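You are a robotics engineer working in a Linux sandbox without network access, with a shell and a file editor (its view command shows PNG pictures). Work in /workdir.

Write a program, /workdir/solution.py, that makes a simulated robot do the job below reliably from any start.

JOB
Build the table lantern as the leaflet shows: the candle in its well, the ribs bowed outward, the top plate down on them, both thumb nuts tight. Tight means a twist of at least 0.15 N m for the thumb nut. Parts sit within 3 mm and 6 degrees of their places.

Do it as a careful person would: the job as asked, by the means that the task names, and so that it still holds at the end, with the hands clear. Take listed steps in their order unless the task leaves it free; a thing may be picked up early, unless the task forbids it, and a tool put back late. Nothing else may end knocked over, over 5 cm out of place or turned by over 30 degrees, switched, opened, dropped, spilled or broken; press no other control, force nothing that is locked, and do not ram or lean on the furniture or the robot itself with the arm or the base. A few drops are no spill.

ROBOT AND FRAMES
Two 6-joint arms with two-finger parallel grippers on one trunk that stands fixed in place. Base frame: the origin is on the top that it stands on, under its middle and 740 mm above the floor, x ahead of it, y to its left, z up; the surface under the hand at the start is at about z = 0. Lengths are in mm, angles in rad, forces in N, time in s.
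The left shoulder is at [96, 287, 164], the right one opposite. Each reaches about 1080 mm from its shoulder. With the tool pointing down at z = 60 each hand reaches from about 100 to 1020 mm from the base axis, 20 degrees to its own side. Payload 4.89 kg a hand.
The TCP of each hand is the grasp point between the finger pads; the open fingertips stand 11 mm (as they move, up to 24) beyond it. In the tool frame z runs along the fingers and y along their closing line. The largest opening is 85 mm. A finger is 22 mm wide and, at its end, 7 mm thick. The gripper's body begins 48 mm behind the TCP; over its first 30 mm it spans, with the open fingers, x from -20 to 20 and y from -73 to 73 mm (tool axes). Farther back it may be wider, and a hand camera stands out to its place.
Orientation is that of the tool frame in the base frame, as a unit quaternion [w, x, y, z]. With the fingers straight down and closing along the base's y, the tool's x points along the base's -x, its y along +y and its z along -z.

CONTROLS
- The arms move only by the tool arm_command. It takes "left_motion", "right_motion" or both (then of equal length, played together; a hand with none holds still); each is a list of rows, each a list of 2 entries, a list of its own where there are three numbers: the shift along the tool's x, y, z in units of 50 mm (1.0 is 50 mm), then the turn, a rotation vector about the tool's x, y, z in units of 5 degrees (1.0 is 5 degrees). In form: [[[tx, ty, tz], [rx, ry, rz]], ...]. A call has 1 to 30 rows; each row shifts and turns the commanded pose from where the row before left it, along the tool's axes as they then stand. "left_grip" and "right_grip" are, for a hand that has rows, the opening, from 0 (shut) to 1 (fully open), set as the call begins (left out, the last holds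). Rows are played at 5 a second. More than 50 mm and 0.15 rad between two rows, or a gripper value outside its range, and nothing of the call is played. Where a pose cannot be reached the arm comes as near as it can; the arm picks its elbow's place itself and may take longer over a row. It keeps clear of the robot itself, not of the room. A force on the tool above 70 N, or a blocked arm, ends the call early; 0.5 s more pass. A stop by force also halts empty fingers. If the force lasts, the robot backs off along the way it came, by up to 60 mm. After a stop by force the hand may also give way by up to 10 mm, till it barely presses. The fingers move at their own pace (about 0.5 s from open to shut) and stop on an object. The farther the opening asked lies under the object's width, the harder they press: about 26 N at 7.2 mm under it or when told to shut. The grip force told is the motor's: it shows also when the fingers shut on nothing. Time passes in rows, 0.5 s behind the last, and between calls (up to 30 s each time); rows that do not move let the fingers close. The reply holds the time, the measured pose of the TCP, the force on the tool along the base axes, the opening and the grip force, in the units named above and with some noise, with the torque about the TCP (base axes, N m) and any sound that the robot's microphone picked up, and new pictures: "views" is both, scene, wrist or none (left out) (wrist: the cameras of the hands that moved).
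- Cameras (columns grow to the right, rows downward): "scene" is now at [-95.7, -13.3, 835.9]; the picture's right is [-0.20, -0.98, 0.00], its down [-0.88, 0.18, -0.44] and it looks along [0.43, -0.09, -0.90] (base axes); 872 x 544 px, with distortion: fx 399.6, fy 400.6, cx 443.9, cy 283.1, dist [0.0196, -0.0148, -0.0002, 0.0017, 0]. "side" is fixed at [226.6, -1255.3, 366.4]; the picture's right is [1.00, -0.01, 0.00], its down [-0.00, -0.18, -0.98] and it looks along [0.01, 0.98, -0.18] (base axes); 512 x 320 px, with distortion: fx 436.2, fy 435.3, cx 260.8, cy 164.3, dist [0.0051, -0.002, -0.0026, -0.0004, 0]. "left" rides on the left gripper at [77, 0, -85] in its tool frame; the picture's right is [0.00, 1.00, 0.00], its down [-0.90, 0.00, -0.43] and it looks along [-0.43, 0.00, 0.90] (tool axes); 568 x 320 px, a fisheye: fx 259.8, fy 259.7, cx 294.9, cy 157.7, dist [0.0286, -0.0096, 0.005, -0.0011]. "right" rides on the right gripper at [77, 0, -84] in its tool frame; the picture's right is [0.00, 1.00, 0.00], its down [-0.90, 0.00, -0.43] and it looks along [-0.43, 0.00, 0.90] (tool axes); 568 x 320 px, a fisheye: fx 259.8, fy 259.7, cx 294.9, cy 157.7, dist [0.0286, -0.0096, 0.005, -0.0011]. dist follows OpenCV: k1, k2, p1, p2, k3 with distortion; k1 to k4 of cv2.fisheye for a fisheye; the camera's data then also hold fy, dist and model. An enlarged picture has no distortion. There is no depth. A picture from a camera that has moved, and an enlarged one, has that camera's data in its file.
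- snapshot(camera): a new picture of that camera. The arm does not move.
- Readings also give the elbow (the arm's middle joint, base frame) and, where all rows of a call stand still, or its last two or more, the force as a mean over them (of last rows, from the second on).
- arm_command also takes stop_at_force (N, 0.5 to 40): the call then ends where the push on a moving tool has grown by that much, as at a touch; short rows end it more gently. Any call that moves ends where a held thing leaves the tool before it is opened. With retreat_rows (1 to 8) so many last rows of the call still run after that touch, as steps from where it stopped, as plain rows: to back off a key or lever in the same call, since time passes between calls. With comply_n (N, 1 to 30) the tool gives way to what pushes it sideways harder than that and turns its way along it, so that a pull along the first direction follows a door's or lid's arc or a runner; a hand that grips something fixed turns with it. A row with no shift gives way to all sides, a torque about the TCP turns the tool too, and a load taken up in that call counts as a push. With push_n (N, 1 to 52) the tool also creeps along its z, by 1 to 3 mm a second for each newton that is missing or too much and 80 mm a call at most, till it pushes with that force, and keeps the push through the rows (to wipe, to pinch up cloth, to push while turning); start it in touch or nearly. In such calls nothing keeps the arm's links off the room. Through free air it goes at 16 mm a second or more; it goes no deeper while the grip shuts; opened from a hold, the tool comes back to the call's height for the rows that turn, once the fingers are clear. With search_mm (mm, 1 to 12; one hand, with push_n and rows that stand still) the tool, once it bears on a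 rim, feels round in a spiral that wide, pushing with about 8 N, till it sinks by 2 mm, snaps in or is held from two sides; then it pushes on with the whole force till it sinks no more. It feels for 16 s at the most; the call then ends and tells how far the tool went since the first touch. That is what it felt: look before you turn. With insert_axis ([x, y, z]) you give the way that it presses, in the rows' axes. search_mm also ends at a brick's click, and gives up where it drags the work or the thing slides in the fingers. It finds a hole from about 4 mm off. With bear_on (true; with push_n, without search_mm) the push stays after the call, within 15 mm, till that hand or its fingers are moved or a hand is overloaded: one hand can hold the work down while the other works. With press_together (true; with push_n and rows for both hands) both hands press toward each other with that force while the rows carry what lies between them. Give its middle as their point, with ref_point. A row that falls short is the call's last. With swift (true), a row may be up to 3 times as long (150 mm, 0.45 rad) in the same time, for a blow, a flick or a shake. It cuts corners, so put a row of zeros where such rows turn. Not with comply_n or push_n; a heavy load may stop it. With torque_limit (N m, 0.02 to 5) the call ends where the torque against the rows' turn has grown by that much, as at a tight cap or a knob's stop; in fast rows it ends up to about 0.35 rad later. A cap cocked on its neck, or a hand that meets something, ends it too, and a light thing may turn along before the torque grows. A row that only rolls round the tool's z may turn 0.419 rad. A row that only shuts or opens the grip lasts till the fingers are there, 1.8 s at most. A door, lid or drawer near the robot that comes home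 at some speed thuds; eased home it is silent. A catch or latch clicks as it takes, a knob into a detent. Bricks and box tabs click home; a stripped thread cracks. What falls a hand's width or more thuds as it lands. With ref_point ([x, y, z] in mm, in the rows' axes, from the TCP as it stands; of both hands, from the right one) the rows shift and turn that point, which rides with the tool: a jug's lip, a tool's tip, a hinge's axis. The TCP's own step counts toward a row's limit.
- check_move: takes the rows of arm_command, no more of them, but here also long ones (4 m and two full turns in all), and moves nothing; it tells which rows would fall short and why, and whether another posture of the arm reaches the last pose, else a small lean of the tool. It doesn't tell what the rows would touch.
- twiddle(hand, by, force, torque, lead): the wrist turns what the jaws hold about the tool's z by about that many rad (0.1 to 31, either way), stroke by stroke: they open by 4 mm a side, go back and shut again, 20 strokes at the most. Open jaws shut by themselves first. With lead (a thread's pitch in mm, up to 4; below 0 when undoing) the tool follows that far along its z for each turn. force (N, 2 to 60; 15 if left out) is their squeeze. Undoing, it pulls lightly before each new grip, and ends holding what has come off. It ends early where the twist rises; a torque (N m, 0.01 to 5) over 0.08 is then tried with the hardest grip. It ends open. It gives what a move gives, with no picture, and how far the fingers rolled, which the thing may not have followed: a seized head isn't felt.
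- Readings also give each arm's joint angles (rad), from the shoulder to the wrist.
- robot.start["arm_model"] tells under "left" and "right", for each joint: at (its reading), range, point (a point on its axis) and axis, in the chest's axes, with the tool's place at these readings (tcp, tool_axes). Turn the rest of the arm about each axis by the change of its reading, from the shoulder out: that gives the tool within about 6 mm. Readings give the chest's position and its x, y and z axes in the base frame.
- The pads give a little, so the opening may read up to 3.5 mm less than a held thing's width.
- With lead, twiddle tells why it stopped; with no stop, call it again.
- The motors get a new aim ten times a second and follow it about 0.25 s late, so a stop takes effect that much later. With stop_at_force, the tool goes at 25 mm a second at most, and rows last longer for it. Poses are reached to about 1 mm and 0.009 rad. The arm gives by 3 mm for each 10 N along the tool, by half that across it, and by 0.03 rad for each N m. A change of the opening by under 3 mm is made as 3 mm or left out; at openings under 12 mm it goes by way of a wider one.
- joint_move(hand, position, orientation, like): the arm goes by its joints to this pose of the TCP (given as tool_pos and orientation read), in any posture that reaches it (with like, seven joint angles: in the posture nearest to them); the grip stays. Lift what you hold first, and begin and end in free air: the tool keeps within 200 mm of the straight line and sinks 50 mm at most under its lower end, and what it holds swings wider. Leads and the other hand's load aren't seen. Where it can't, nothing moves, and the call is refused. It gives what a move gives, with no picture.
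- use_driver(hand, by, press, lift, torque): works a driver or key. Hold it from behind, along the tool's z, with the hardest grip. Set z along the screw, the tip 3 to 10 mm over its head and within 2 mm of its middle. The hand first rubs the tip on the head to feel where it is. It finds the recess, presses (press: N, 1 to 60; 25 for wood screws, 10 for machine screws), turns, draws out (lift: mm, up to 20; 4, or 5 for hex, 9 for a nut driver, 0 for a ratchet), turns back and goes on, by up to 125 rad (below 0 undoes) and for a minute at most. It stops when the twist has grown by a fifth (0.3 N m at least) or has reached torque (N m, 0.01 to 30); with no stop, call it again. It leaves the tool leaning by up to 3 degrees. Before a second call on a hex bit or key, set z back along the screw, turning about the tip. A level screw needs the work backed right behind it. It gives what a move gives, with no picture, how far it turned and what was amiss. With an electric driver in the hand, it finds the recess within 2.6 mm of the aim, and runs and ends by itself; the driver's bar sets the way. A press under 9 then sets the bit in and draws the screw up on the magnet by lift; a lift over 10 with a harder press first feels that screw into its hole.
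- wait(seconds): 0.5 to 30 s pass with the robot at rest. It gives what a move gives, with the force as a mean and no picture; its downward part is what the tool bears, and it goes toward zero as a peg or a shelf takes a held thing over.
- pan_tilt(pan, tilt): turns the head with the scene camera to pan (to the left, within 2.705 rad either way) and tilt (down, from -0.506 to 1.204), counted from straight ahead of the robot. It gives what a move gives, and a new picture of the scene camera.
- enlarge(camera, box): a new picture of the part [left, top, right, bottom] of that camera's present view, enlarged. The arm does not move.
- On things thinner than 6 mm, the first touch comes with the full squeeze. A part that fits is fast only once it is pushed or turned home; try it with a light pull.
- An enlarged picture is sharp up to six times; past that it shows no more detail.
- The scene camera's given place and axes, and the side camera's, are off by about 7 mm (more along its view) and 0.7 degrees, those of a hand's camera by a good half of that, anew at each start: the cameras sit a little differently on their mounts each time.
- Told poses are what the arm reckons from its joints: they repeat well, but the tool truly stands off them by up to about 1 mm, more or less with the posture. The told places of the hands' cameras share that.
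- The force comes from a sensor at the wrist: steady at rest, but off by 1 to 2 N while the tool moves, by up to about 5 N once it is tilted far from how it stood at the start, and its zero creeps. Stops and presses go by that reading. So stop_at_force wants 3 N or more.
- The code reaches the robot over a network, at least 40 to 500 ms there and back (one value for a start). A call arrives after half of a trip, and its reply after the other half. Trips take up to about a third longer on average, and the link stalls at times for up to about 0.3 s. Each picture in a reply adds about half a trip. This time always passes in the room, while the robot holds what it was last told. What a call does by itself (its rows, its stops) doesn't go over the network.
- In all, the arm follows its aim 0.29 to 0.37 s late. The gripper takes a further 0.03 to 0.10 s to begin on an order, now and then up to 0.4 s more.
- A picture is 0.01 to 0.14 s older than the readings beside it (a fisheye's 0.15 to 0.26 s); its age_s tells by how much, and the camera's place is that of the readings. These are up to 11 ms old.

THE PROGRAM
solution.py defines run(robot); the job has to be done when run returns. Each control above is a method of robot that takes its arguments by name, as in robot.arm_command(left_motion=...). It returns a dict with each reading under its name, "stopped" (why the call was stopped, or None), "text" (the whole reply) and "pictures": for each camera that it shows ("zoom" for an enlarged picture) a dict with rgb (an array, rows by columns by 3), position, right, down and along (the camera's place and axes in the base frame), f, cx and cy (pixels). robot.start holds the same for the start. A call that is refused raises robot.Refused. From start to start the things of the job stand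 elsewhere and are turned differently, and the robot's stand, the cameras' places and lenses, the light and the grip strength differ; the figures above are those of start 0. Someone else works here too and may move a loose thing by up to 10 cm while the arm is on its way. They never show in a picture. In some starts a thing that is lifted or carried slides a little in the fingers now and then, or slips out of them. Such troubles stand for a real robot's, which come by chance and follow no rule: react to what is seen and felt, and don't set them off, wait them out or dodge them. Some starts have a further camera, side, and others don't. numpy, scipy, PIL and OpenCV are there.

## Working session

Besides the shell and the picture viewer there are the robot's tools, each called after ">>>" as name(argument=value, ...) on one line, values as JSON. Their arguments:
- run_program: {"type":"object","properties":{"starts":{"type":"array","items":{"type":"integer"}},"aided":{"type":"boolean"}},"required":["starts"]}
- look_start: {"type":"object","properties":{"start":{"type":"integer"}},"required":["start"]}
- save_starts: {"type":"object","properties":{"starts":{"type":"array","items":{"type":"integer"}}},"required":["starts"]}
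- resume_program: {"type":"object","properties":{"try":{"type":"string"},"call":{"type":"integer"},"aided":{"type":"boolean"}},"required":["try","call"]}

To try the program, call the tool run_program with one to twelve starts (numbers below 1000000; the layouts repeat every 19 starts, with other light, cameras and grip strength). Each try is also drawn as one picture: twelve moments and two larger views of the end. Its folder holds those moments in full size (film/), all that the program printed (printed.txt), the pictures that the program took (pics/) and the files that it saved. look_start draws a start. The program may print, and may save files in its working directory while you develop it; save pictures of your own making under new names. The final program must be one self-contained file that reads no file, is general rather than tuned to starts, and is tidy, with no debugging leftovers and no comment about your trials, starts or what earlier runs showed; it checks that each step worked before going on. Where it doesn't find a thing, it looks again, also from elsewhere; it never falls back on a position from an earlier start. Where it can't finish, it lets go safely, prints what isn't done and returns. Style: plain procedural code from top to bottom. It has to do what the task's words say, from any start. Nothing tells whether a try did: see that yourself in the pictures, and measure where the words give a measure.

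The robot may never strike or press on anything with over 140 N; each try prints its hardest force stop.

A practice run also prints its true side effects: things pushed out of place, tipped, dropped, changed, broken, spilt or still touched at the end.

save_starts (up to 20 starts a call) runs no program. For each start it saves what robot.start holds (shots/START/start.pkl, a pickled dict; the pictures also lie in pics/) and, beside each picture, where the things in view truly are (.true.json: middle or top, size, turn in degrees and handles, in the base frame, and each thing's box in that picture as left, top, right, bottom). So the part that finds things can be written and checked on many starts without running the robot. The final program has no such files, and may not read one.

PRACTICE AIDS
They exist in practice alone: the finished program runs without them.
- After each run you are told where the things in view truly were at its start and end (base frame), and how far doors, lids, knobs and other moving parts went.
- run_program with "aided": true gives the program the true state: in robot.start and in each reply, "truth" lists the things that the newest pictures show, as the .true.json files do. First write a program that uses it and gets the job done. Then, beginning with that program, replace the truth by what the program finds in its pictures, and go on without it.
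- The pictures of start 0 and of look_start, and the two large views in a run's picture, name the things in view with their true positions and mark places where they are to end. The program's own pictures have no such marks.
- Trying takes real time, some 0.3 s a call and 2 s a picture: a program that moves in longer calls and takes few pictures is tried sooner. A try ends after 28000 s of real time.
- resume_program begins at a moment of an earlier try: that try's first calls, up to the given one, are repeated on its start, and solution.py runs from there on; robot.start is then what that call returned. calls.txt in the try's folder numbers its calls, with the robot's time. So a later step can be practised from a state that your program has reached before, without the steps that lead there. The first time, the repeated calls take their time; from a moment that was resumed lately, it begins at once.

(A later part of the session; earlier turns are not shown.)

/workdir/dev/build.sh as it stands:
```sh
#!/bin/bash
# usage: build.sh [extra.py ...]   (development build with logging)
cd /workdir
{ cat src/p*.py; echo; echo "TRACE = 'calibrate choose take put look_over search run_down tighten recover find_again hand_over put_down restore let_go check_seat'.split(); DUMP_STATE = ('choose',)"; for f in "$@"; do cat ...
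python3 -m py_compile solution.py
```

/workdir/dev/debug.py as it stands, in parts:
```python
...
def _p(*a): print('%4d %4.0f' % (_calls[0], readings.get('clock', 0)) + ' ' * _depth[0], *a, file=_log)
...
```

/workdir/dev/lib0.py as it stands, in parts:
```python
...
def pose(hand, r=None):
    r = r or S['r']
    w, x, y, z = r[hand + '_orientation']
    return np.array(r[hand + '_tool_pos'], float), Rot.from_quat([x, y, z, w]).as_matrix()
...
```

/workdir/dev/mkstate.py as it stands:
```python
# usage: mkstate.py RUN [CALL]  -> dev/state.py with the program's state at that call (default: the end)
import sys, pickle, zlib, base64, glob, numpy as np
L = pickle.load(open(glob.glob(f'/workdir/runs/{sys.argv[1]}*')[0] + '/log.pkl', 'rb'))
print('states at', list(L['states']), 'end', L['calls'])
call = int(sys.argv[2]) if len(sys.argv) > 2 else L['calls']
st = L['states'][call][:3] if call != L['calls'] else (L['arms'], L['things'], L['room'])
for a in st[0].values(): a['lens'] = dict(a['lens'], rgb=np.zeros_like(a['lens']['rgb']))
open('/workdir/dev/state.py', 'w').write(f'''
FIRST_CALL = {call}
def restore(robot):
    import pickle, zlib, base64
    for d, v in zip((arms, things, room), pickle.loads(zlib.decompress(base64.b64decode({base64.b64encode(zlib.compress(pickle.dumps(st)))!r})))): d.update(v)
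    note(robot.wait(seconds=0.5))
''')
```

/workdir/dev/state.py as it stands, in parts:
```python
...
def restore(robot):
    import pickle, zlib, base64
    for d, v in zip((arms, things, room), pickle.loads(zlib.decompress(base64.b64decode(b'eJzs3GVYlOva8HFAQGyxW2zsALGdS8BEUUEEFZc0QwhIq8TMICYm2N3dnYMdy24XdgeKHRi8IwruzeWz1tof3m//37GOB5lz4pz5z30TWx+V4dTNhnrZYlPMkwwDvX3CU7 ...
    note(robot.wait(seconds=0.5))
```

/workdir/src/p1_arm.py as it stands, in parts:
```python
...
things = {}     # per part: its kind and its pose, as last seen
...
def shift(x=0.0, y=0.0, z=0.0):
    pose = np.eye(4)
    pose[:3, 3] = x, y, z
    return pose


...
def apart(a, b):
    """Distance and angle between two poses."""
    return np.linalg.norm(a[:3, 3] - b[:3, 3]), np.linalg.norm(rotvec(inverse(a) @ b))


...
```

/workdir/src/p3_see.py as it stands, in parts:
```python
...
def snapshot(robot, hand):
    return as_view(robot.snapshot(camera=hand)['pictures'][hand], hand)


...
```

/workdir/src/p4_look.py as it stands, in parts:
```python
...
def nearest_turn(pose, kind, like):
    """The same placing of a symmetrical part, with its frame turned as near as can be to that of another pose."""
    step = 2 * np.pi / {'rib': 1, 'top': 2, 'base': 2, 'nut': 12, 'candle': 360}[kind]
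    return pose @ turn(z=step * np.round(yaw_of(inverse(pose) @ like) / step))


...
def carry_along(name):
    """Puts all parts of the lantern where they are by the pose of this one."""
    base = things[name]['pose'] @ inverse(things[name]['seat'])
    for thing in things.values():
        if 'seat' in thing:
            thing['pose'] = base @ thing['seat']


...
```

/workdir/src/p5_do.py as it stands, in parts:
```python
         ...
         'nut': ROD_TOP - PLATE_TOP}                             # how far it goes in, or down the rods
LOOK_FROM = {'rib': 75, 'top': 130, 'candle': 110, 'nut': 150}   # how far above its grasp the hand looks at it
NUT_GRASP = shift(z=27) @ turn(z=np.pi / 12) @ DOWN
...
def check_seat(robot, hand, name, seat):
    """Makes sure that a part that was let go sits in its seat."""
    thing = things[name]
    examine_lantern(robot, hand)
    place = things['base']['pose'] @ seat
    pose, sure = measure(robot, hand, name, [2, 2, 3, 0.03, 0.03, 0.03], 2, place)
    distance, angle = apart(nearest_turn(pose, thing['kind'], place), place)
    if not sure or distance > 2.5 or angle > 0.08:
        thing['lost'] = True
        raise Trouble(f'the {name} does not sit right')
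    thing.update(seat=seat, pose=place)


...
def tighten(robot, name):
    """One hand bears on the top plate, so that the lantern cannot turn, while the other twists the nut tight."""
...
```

```bash
cd /workdir; cat $(ls -d runs/* | tail -1)/log.txt | cut -c1-220 | head -150
```

```text
 256    0 restore 
 257  438 choose [nut 1 nut 2] [24]
 257  438  -> [nut 1 right (0.0 0.0 26.0|-105.0 t0.0)]
 257  438 take  right nut 1 (0.0 0.0 26.0|-105.0 t0.0)
 261  452  fit#0 nut 0.80 (184.7 227.2 0.1|0.5 t0.0) [ 0.06 -0.72  0.07] [-0.    0.   -2.39]
 261  452  fit#1 nut 0.65 (184.7 227.3 0.0|15.1 t0.0) [-0.06 -0.7   0.01] [ 0.   -0.    2.28]
 261  452  fit#2 nut 0.83 (184.8 227.2 0.0|28.4 t0.0) [-0.17 -0.71  0.04] [-0.   -0.    5.58]
 263  458  play right {'stop_at_force': 10} (184.3 227.8 27.6|-106.4 t0.1) short [-0.45  0.58  1.56] F [0.9, 0.3, -0.4] w 38.7 
 265  460   load#3 nut 0.91 (first 0.91) (184.2 227.6 0.3|-1.5 t0.1) [0.04 0.14 0.24] [ 0.   -0.03  0.04] 
 267  464 put  right (53.0 0.0 144.0|90.0 t0.0)
 269  469   load#4 nut 0.91 (first 0.91) (292.0 35.0 201.2|117.0 t0.3) [-0.02  0.02  0.01] [-0.01 -0.01  0.05] 
 270  469  fit#5 top 0.88 (242.5 18.5 138.2|27.3 t0.2) [-0.65 -1.18 -0.19] [ 0.04 -0.04  0.17]
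 272  472   load#6 nut 0.80 (first 0.80) (289.5 43.0 163.3|117.5 t0.2) [ 0.    0.01 -0.04] [-0.01 -0.01  0.02] 
 273  472  fit#7 top 0.77 (242.3 18.8 137.8|27.3 t0.2) [-0.09  0.43 -0.34] [ 0.02 -0.03 -0.05]
 275  476   load#8 nut 0.77 (first 0.77) (289.7 42.8 157.1|117.5 t0.3) [ 0.    0.02 -0.03] [-0.01  0.01  0.02] 
 276  480  play right {'stop_at_force': 4} (289.6 42.9 176.2|12.6 t0.1) short [ 0.45 -0.34 13.05] F [0.1, 1.1, 0.3] w 25.2 stopped in row 9 (right hand): the force on the tool changed by as much as was asked; the command
 277  480  arm_command {'push_n': 4, 'torque_limit': 0.1} [290.0, 43.2, 175.9] roll 0.499 F [-0.4, -0.5, -0.4] [2.7, -0.3, 2.4] T 0.04 25.9 
 278  484   load#9 nut 0.89 (first 0.89) (289.7 43.0 148.4|-55.1 t0.2) [ 0.02 -0.1  -0.07] [-0.01 -0.01  0.03] 
 278  484 run_down  right
 279  484  arm_command {'push_n': 6, 'torque_limit': 0.1} [289.1, 43.0, 175.5] roll 2.847 F [-0.4, -0.8, -0.3] [-1.6, -3.2, 7.7] T 0.03 25.8 
 283  496  fit#10 nut 0.64 (289.0 43.2 147.9|171.3 t0.2) [ 0.14  0.02 -0.07] [0.01 0.02 0.7 ]
 283  496  fit#11 nut 0.64 (289.0 43.2 147.9|171.8 t0.2) [ 0.15 -0.   -0.08] [ 0.03  0.01 -8.85]
 283  496  fit#12 nut 0.62 (289.0 43.2 147.9|-159.1 t0.2) [ 0.13 -0.04 -0.07] [ 0.02  0.01 10.3 ]
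 286  500  arm_command {'push_n': 6, 'torque_limit': 0.1} [289.4, 43.7, 173.6] roll 2.848 F [-0.5, -0.6, -0.4] [-0.2, -0.7, 4.0] T 0.03 25.8 
 290  514  fit#13 nut 0.64 (289.2 43.4 147.4|-129.5 t0.1) [ 0.1  -0.14  0.49] [ 0.01 -0.01  0.18]
 290  514  fit#14 nut 0.64 (289.2 43.4 147.4|-128.9 t0.1) [ 0.08 -0.15  0.49] [ 0.03 -0.   -9.2 ]
 290  514  fit#15 nut 0.62 (289.2 43.4 147.3|-100.0 t0.1) [ 0.06 -0.18  0.46] [ 0.01 -0.    9.74]
 294  520  arm_command {'push_n': 6, 'torque_limit': 0.1} [289.0, 43.0, 173.6] roll 2.848 F [-0.5, -0.8, -0.4] [-0.9, -0.5, 7.1] T 0.04 25.8 
 298  533  fit#16 nut 0.66 (289.2 43.4 146.7|-69.2 t0.5) [ 0.04 -0.04  0.26] [-0.04  0.03  0.37]
 298  533  fit#17 nut 0.67 (289.2 43.4 146.8|-68.7 t0.5) [0.04 0.   0.32] [-0.04  0.03 -9.2 ]
 298  533  fit#18 nut 0.67 (289.2 43.4 146.8|-39.7 t0.5) [0.04 0.   0.33] [-0.03  0.04  9.82]
 301  538  arm_command {'push_n': 6, 'torque_limit': 0.1} [289.6, 43.7, 172.6] roll 2.854 F [-0.4, -0.9, -0.3] [-1.0, -2.2, 4.6] T 0.03 25.8 
 305  550  fit#19 nut 0.66 (289.8 43.8 146.0|-10.2 t0.5) [ 0.17 -0.08  0.2 ] [-0.03  0.04 -0.08]
 305  550  fit#20 nut 0.67 (289.8 43.8 146.0|-9.6 t0.5) [ 0.18 -0.09  0.24] [-0.02  0.05 -9.48]
 305  550  fit#21 nut 0.65 (289.8 43.8 146.0|19.4 t0.4) [ 0.14 -0.12  0.21] [0.02 0.06 9.48]
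 308  555  arm_command {'push_n': 6, 'torque_limit': 0.1} [289.7, 43.7, 171.8] roll 2.854 F [-0.2, -0.6, -0.5] [-0.7, -1.4, 6.8] T 0.05 25.9 
 312  569  fit#22 nut 0.69 (289.9 43.9 145.8|49.7 t0.6) [0.07 0.13 0.48] [ 0.01  0.05 -0.53]
 312  569  fit#23 nut 0.69 (290.0 43.9 145.9|50.1 t0.6) [0.14 0.06 0.55] [  0.02   0.06 -10.09]
 312  569  fit#24 nut 0.69 (290.0 43.9 145.8|79.2 t0.6) [0.13 0.07 0.51] [0.04 0.03 9.  ]
 315  573  arm_command {'push_n': 6, 'torque_limit': 0.1} [289.8, 43.8, 171.3] roll 2.852 F [-0.2, -0.4, -0.2] [-0.4, -0.2, 4.1] T 0.03 26.1 
 319  586  fit#25 nut 0.68 (290.1 44.2 145.0|110.4 t0.7) [0.2  0.07 0.19] [ 0.05  0.03 -0.03]
 319  586  fit#26 nut 0.67 (290.1 44.2 145.0|110.8 t0.7) [0.22 0.04 0.18] [ 0.06  0.04 -9.62]
 319  586  fit#27 nut 0.67 (290.1 44.2 145.0|139.8 t0.7) [ 0.22 -0.    0.19] [ 0.05 -0.    9.32]
 322  590  arm_command {'push_n': 6, 'torque_limit': 0.1} [290.9, 44.9, 170.7] roll 2.794 F [0.0, -0.5, -0.2] [0.6, 0.1, 0.3] T 0.0 25.7 stopped in row 19 (right hand): the torque grew by the amount asked; the commanded 
 322  595 let_go  right
 325  601 check_seat  right nut 1 (53.0 0.0 144.0|90.0 t0.0)
 326  601  fit#28 top 0.95 (242.8 19.2 138.3|27.9 t0.2) [0.59 0.06 0.43] [0.   0.08 0.66]
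 327  601  fit#29 nut 0.69 (290.4 44.2 145.4|117.9 t0.5) [-0.19 -0.81  1.32] [ 0.31 -0.    0.03]
 327  601  fit#30 nut 0.60 (290.4 44.2 144.7|127.9 t0.4) [-0.38 -0.73  0.66] [ 0.13 -0.17  0.03]
 327  601  fit#31 nut 0.61 (290.4 44.1 144.8|137.9 t0.5) [-0.5  -0.64  0.79] [ 0.26 -0.14  0.  ]
 327  601 choose [nut 2] [12]
 327  601  -> [nut 2 right (0.0 0.0 26.0|75.0 t0.0)]
 327  601 take  right nut 2 (0.0 0.0 26.0|75.0 t0.0)
 330  608  fit#32 nut 0.79 (170.0 159.9 0.0|-1.3 t0.0) [ 0.55 -0.49  0.02] [-0.    0.   -4.79]
 330  608  fit#33 nut 0.71 (170.0 159.9 0.0|17.9 t0.0) [ 0.48 -0.57  0.01] [0.   0.   4.44]
 330  608  fit#34 nut 0.80 (169.9 159.9 0.0|22.9 t0.0) [ 0.35 -0.62  0.03] [ 0.    0.   -0.54]
 330  608  TROUBLE no room to take the nut 2
 330  608 recover 
 332  612 choose [nut 2] [12]
 332  612  -> [nut 2 right (0.0 0.0 26.0|105.0 t0.0)]
 332  612 take  right nut 2 (0.0 0.0 26.0|105.0 t0.0)
 335  617  fit#35 nut 0.74 (169.9 160.0 0.1|-6.3 t0.0) [-0.03  0.11  0.06] [-0.    0.    0.84]
 335  617  fit#36 nut 0.69 (169.9 160.1 0.0|2.6 t0.0) [-0.02  0.12 -0.02] [ 0.  -0.  -0.3]
 335  617  fit#37 nut 0.67 (169.9 160.0 0.0|10.6 t0.0) [-0.   0.1  0. ] [-0.   0.  -2.3]
 338  624  play right {'stop_at_force': 10} (169.8 160.2 26.2|99.1 t0.1) short [-0.38 -0.83  0.04] F [-0.1, -0.4, -0.6] w 39.3 
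 340  626   load#38 nut 0.87 (first 0.87) (169.8 160.2 0.1|-6.4 t0.1) [0.02 0.14 0.03] [-0.02  0.    0.02] 
 342  631 put  right (-53.0 0.0 144.0|-120.0 t0.0)
 345  641   load#39 nut 0.91 (first 0.91) (198.4 -14.6 202.0|-91.6 t0.2) [-0.02  0.02  0.  ] [0.   0.02 0.03] 
 346  641  fit#40 top 0.93 (242.4 19.2 138.3|27.9 t0.2) [-0.35  0.2   0.04] [ 0.07  0.03 -0.05]
 348  645   load#41 nut 1.00 (first 1.00) (196.4 -5.4 165.2|-91.6 t0.2) [-0.    0.01  0.02] [-0.01  0.01  0.02] 
 349  645  fit#42 top 0.90 (242.8 19.5 138.3|27.9 t0.3) [ 0.54  0.11 -0.04] [0.05 0.05 0.02]
 351  647   load#43 nut 0.99 (first 0.99) (197.1 -5.6 159.1|-91.6 t0.2) [-0.01  0.    0.01] [-0.    0.02  0.02] 
 353  651  play right {'stop_at_force': 4} (196.1 -5.3 182.4|13.9 t0.3) short [-0.1  0.2 19.1] F [-0.5, 0.3, 0.2] w 25.2 stopped in row 4 (right hand): the force on the tool changed by as much as was asked; the commanded
 354  651  arm_command {'push_n': 4, 'torque_limit': 0.1} [195.7, -4.8, 174.8] roll 0.499 F [-0.2, -0.5, -0.5] [-0.7, -1.5, 4.7] T 0.06 25.6 
 355  655   load#44 nut 0.97 (first 0.97) (195.5 -4.9 148.8|100.0 t0.4) [-0.03  0.02  0.1 ] [-0.02 -0.01  0.02] 
 355  655 run_down  right
 356  655  arm_command {'push_n': 6, 'torque_limit': 0.1} [195.6, -4.9, 174.4] roll 2.847 F [-0.3, -0.3, -0.2] [-1.4, -1.7, 7.6] T 0.05 25.5 
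 360  666  fit#45 nut 0.95 (195.1 -5.0 148.8|-34.3 t0.3) [-0.21 -0.32  0.33] [ 0.04 -0.04  0.28]
 360  666  fit#46 nut 0.95 (195.1 -5.0 148.8|-34.1 t0.3) [-0.28 -0.29  0.31] [ 0.02 -0.04 -9.51]
 360  666  fit#47 nut 0.96 (195.1 -5.0 148.8|-4.6 t0.3) [-0.31 -0.23  0.33] [ 0.02 -0.04 10.04]
 364  672  arm_command {'push_n': 6, 'torque_limit': 0.1} [195.0, -4.9, 174.7] roll 2.841 F [-0.2, -0.5, -0.1] [-1.5, -1.2, 5.3] T 0.03 25.5 
 368  685  fit#48 nut 0.95 (194.9 -4.7 147.8|56.4 t0.5) [-0.21  0.28  0.02] [-0.02 -0.09  0.58]
 368  685  fit#49 nut 0.94 (194.9 -4.7 147.8|56.6 t0.5) [-0.17  0.32  0.  ] [-0.04 -0.08 -9.24]
 368  685  fit#50 nut 0.95 (194.9 -4.7 147.8|86.2 t0.5) [-0.12  0.36 -0.02] [-0.05 -0.08 10.36]
 371  690  arm_command {'push_n': 6, 'torque_limit': 0.1} [195.1, -4.9, 174.0] roll 2.843 F [-0.3, -0.3, -0.2] [-1.5, -1.4, 4.8] T 0.03 25.3 
 375  702  fit#51 nut 0.95 (195.0 -5.0 147.3|115.9 t0.4) [-0.02  0.15  0.11] [-0.03 -0.07 -0.14]
 375  702  fit#52 nut 0.95 (195.0 -5.0 147.3|116.1 t0.4) [-0.    0.15  0.09] [-0.05 -0.04 -9.94]
 375  702  fit#53 nut 0.94 (195.0 -5.0 147.3|145.5 t0.4) [0.04 0.14 0.1 ] [-0.07 -0.04  9.51]
 378  707  arm_command {'push_n': 6, 'torque_limit': 0.1} [194.8, -4.6, 173.1] roll 2.845 F [-0.3, -0.3, 0.0] [-1.0, -2.3, 4.5] T 0.05 25.4 
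 382  720  fit#54 nut 0.93 (194.7 -4.7 146.6|175.7 t0.3) [0.24 0.09 0.12] [-0.02 -0.04  0.09]
 382  720  fit#55 nut 0.93 (194.7 -4.7 146.6|176.0 t0.3) [0.27 0.05 0.1 ] [-0.02 -0.03 -9.67]
 382  720  fit#56 nut 0.92 (194.7 -4.7 146.6|-154.5 t0.3) [ 0.28 -0.    0.09] [-0.05 -0.02  9.89]
 385  724  arm_command {'push_n': 6, 'torque_limit': 0.1} [194.9, -5.1, 172.3] roll 2.843 F [-0.3, -0.3, -0.5] [-1.9, -1.4, 7.2] T 0.03 26.2 
 389  738  fit#57 nut 0.92 (194.8 -5.0 145.8|-124.4 t0.2) [ 0.12  0.36 -0.04] [ 0.01 -0.03 -0.17]
 389  738  fit#58 nut 0.92 (194.8 -5.0 145.8|-124.1 t0.2) [ 0.18  0.34 -0.03] [ 0.03 -0.04 -9.82]
 389  738  fit#59 nut 0.93 (194.8 -5.0 145.8|-94.6 t0.2) [ 0.22  0.31 -0.02] [ 0.   -0.02  9.68]
 392  742  arm_command {'push_n': 6, 'torque_limit': 0.1} [195.1, -5.0, 171.3] roll 2.841 F [-0.1, -0.5, -0.3] [-1.5, -1.6, 4.9] T 0.05 26.1 
 396  755  fit#60 nut 0.91 (195.0 -4.9 145.2|-33.8 t0.3) [-0.09 -0.13  0.14] [ 0.03 -0.06  0.24]
 396  755  fit#61 nut 0.91 (195.0 -4.9 145.2|-33.5 t0.3) [-0.13 -0.14  0.1 ] [ 0.02 -0.07 -9.43]
 396  755  fit#62 nut 0.92 (195.0 -4.8 145.2|-4.1 t0.3) [-0.13 -0.08  0.15] [ 0.01 -0.07  9.98]
 399  759  arm_command {'push_n': 6, 'torque_limit': 0.1} [195.2, -4.6, 170.6] roll 2.843 F [0.0, -0.4, 0.0] [-1.8, -1.3, 7.1] T 0.06 25.6 
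 403  772  fit#63 nut 0.89 (195.1 -5.0 144.4|56.1 t0.5) [-0.33 -0.15 -0.17] [-0.03 -0.06  0.39]
 403  772  fit#64 nut 0.88 (195.1 -5.0 144.4|56.2 t0.5) [-0.36 -0.08 -0.19] [-0.05 -0.06 -9.44]
 403  772  fit#65 nut 0.89 (195.1 -5.0 144.4|85.9 t0.5) [-0.34 -0.05 -0.13] [-0.05 -0.07 10.22]
 406  777  arm_command {'push_n': 6, 'torque_limit': 0.1} [195.0, -5.6, 170.2] roll 1.623 F [-0.1, -0.6, -0.3] [-0.6, 0.2, 0.1] T -0.09 25.5 stopped in row 15 (right hand): the torque grew by the amount asked; the comman
 406  782 let_go  right
 409  787 check_seat  right nut 2 (-53.0 0.0 144.0|-120.0 t0.0)
 410  787  fit#66 top 0.95 (243.2 18.5 138.2|27.0 t0.3) [-0.14 -1.06 -0.09] [ 0.04 -0.03 -0.89]
 411  787  fit#67 nut 0.78 (195.1 -5.6 143.7|-93.1 t0.4) [ 0.17 -0.85 -0.69] [ 0.16 -0.25 -0.1 ]
 411  787  fit#68 nut 0.90 (194.8 -5.3 145.1|-83.2 t0.2) [-0.36 -1.17  0.72] [ 0.05 -0.09 -0.2 ]
 411  787  fit#69 nut 0.77 (195.1 -5.5 143.9|-72.9 t0.0) [-0.29 -0.8  -0.52] [ 0.29 -0.03  0.15]
 411  787  TROUBLE the nut 2 does not sit right
 411  787 recover 
 413  792  find_again  nut 2
 413  792   look_over  [194.38 -5.71 0] 300 ..
 414  793    -> right
 415  793   look_over  [194.38 -5.71 0] 300 [0.   0.52 1.05 1.57 2.09 2.62]
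 416  796    -> right
 417  796   look_over  [194.38 -5.71 0] 300 [3.14 3.67 4.19 4.71 5.24 5.76]
 418  799    -> right
 419  799   spot#0 nut 3
 419  799     cand 0.68+0.14=0.82 (379.8 52.5 0.0|0.1 t0.0) no
 419  799   TROUBLE cannot find the nut 2 again
1511, in run
    try: _run(_Robot(robot))
  File "solution.py", line 1419, in run
    install(robot, loose('nut'), vacant([shift(x, 0, PLATE_TOP) @ turn(z=yaw) for x in (-ROD_RADIUS, ROD_RADIUS) for yaw in ALL_ROUND]))
  File "solution.py", line 1379, in install
    recover(robot)
  File "solution.py", line 1355, in recover
    find_again(robot, name)
  File "solution.py", line 1342, in find_again
    raise Trouble(f'cannot find the {name} again')
<run_path>.Trouble: cannot find the nut 2 again

 419  799 end; real 576 cpu 14
```

```bash
cd /workdir; python3 - <<'EOF'
p='/workdir/src/p5_do.py'; s=open(p).read()
s=s.replace("""    distance, angle = apart(nearest_turn(pose, thing['kind'], place), place)
    if not sure or distance > 2.5 or angle > 0.08:""","""    if not sure or apart(pose, place)[0] > 2.7 or pose[2, 2] < np.cos(0.08):""")
s=s.replace("'candle': 110, 'nut': 150}   #","'candle': 110, 'nut': 60}    #")
open(p,'w').write(s)
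EOF
cat > dev/x6.py <<'EOF'
def run(robot):
    restore(robot)
    things['nut 2'].update(lost=False, seat=shift(-53, 0, 144))
    carry_along('top')
    for name in ('nut 1', 'nut 2', 'nut 1'):
        tighten(robot, name)
        _p([(x['yaw'], x['centre']) for x in robot.snapshot(camera='scene')['truth'] if x['name'] in ('top plate', 'thumb nut')])
EOF
python3 dev/mkstate.py 031; dev/build.sh dev/state.py dev/x6.py
```

```text
states at [257, 327, 332] end 419
```

>>> resume_program(try="031_start0", call=419, aided=true)

```text
start 0: the program ran to its end; ended at 950 s after 47 calls; force stops 0; side effects: none; picture: runs/032_start0/film.png
truly, at the start (base frame, mm): lantern base middle [242.0, 20.0, 78.0], turned -153.0 degrees; electric candle middle [393.0, 296.0, 35.0], turned 33.0 degrees; lantern rib middle [270.0, 226.0, 75.0], turned 90.0 degrees; lantern rib middle [315.0, 226.0, 75.0], turned 90.0 degrees; lantern rib middle [360.0, 226.0, 75.0], turned 90.0 degrees; lantern rib middle [270.0, -127.0, 75.0], turned -90.0 degrees; lantern rib middle [315.0, -127.0, 75.0], turned -90.0 degrees; lantern rib middle [360.0, -127.0, 75.0], turned -90.0 degrees; top plate middle [242.0, -310.0, 24.0], turned 177.0 degrees; thumb nut middle [170.0, 161.0, 8.0], turned -126.0 degrees; thumb nut middle [184.0, 228.0, 8.0], turned -90.0 degrees; leaflet middle [543.0, -7.0, 133.0], turned -87.0 degrees
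truly, at the end (base frame, mm): lantern base middle [247.0, 19.0, 78.0], turned -155.0 degrees; electric candle middle [247.0, 19.0, 41.0], turned 73.0 degrees; lantern rib middle [192.0, 24.0, 75.0], turned 175.0 degrees; lantern rib middle [278.0, 64.0, 75.0], turned 55.0 degrees; lantern rib middle [224.0, 69.0, 75.0], turned 115.0 degrees; lantern rib middle [269.0, -30.0, 75.0], turned -65.0 degrees; lantern rib middle [215.0, -25.0, 75.0], turned -126.0 degrees; lantern rib middle [301.0, 14.0, 75.0], turned -5.0 degrees; top plate middle [247.0, 19.0, 162.0], turned 25.0 degrees; thumb nut middle [197.0, -4.0, 151.0], turned -14.0 degrees; thumb nut middle [296.0, 41.0, 151.0], turned 70.0 degrees; leaflet middle [543.0, -7.0, 133.0], turned -87.0 degrees
```

```bash
cd /workdir; cat $(ls -d runs/* | tail -1)/log.txt | cut -c1-260 | head -150
```

```text
 419    0 restore 
 420  804 tighten  nut 1
 425  818  fit#0 top 0.85 (243.4 19.4 137.7|27.2 t0.2) [ 0.58  0.68 -0.48] [ 0.06 -0.05  0.23]
 427  827  play right {'stop_at_force': 5} (231.2 -51.1 168.4|60.1 t42.9) short [-0.57  0.14 14.42] F [0.5, 3.4, -0.7] w 0.0 stopped in row 12 (right hand): the force on the tool changed by as much as was asked; the commanded pose now lies on the row's line, a
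 429  829  fit#1 nut 0.79 (291.1 44.3 144.2|114.4 t0.2) [ 0.35 -0.8   0.67] [-0.02 -0.02 -2.8 ]
 429  829  fit#2 nut 0.79 (291.1 44.3 144.2|114.9 t0.2) [ 0.22 -0.84  0.7 ] [ -0.03  -0.02 -12.35]
 429  829  fit#3 nut 0.78 (291.1 44.3 144.2|143.9 t0.2) [ 0.06 -0.87  0.68] [-0.02 -0.01  6.65]
 432  834  twiddle {'hand': 'left', 'by': 1.5, 'lead': 0.8, 'torque': 0.24, 'force': 60} [291.0, 44.7, 171.7] roll 0.091 F [0.1, 0.1, 0.1] [0.0, 3.7, 7.1] T -0.01 0.0 fingers rolled: 0.14|strokes: 2|stopped: the twist at the wrist rose to the torque asked for
 435  853 [(26.0, [244.0, 19.0, 162.0]), (20.0, [196.0, -4.0, 151.0]), (71.0, [293.0, 43.0, 151.0])]
 435  853 tighten  nut 2
 440  868  fit#4 top 0.90 (244.6 19.0 137.6|26.2 t0.2) [ 0.92 -0.92 -0.07] [ 0.02 -0.01 -1.04]
 442  876  play left {'stop_at_force': 5} (306.5 -10.3 169.0|-179.7 t42.9) short [-0.26  0.18 15.79] F [0.3, 2.6, 2.3] w 0.0 stopped in row 11 (left hand): the force on the tool changed by as much as was asked; the commanded pose now lies on the row's line, as
 444  878  fit#5 nut 0.85 (196.1 -4.4 144.0|20.1 t0.2) [-0.86  0.47  0.21] [-0.04 -0.02 -6.13]
 444  878  fit#6 nut 0.88 (196.1 -4.4 144.1|49.4 t0.2) [-0.79  0.61  0.27] [-0.05 -0.01 13.25]
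 444  878  fit#7 nut 0.85 (196.1 -4.4 144.0|49.7 t0.2) [-0.65  0.74  0.22] [-0.05 -0.01  3.52]
 448  884  twiddle {'hand': 'right', 'by': 1.5, 'lead': 0.8, 'torque': 0.24, 'force': 60} [196.4, -4.8, 170.6] roll 0.517 F [-1.1, 2.8, 14.3] [-0.4, -0.2, 0.1] T 0.02 0.0 fingers rolled: 0.75|strokes: 2|stopped: the twist at the wrist rose to the torque asked 
 451  903 [(26.0, [245.0, 19.0, 162.0]), (-13.0, [197.0, -4.0, 151.0]), (71.0, [294.0, 43.0, 151.0])]
 451  903 tighten  nut 1
 456  915  fit#8 top 0.84 (245.4 19.2 137.7|25.7 t0.2) [ 0.8  -0.1   0.14] [ 0.03 -0.03 -0.49]
 458  925  play right {'stop_at_force': 5} (232.1 -51.1 168.4|-120.3 t43.0) short [-0.33 -0.36 15.07] F [-0.2, 3.9, -1.4] w 0.0 stopped in row 13 (right hand): the force on the tool changed by as much as was asked; the commanded pose now lies on the row's line
 460  927  fit#9 nut 0.81 (293.8 42.7 144.4|101.8 t0.2) [ 0.15 -0.85  0.86] [ -0.01  -0.03 -13.85]
 460  927  fit#10 nut 0.79 (293.9 42.7 144.3|130.9 t0.2) [-0.06 -0.89  0.76] [-0.02 -0.03  5.16]
 460  927  fit#11 nut 0.79 (293.9 42.7 144.3|131.3 t0.2) [-0.21 -0.87  0.75] [-0.03 -0.03 -4.43]
 463  932  twiddle {'hand': 'left', 'by': 1.5, 'lead': 0.8, 'torque': 0.24, 'force': 60} [293.7, 43.2, 172.3] roll 0.056 F [-0.2, -0.5, 0.4] [-2.6, -0.1, 10.9] T -0.02 0.0 fingers rolled: 0.0|strokes: 2|stopped: the twist at the wrist rose to the torque asked 
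 466  949 [(25.0, [247.0, 19.0, 162.0]), (-14.0, [197.0, -4.0, 151.0]), (70.0, [296.0, 41.0, 151.0])]
 466  949 end; real 472 cpu 11
```

```bash
cd /workdir; dev/build.sh
```

```text
(no output)
```

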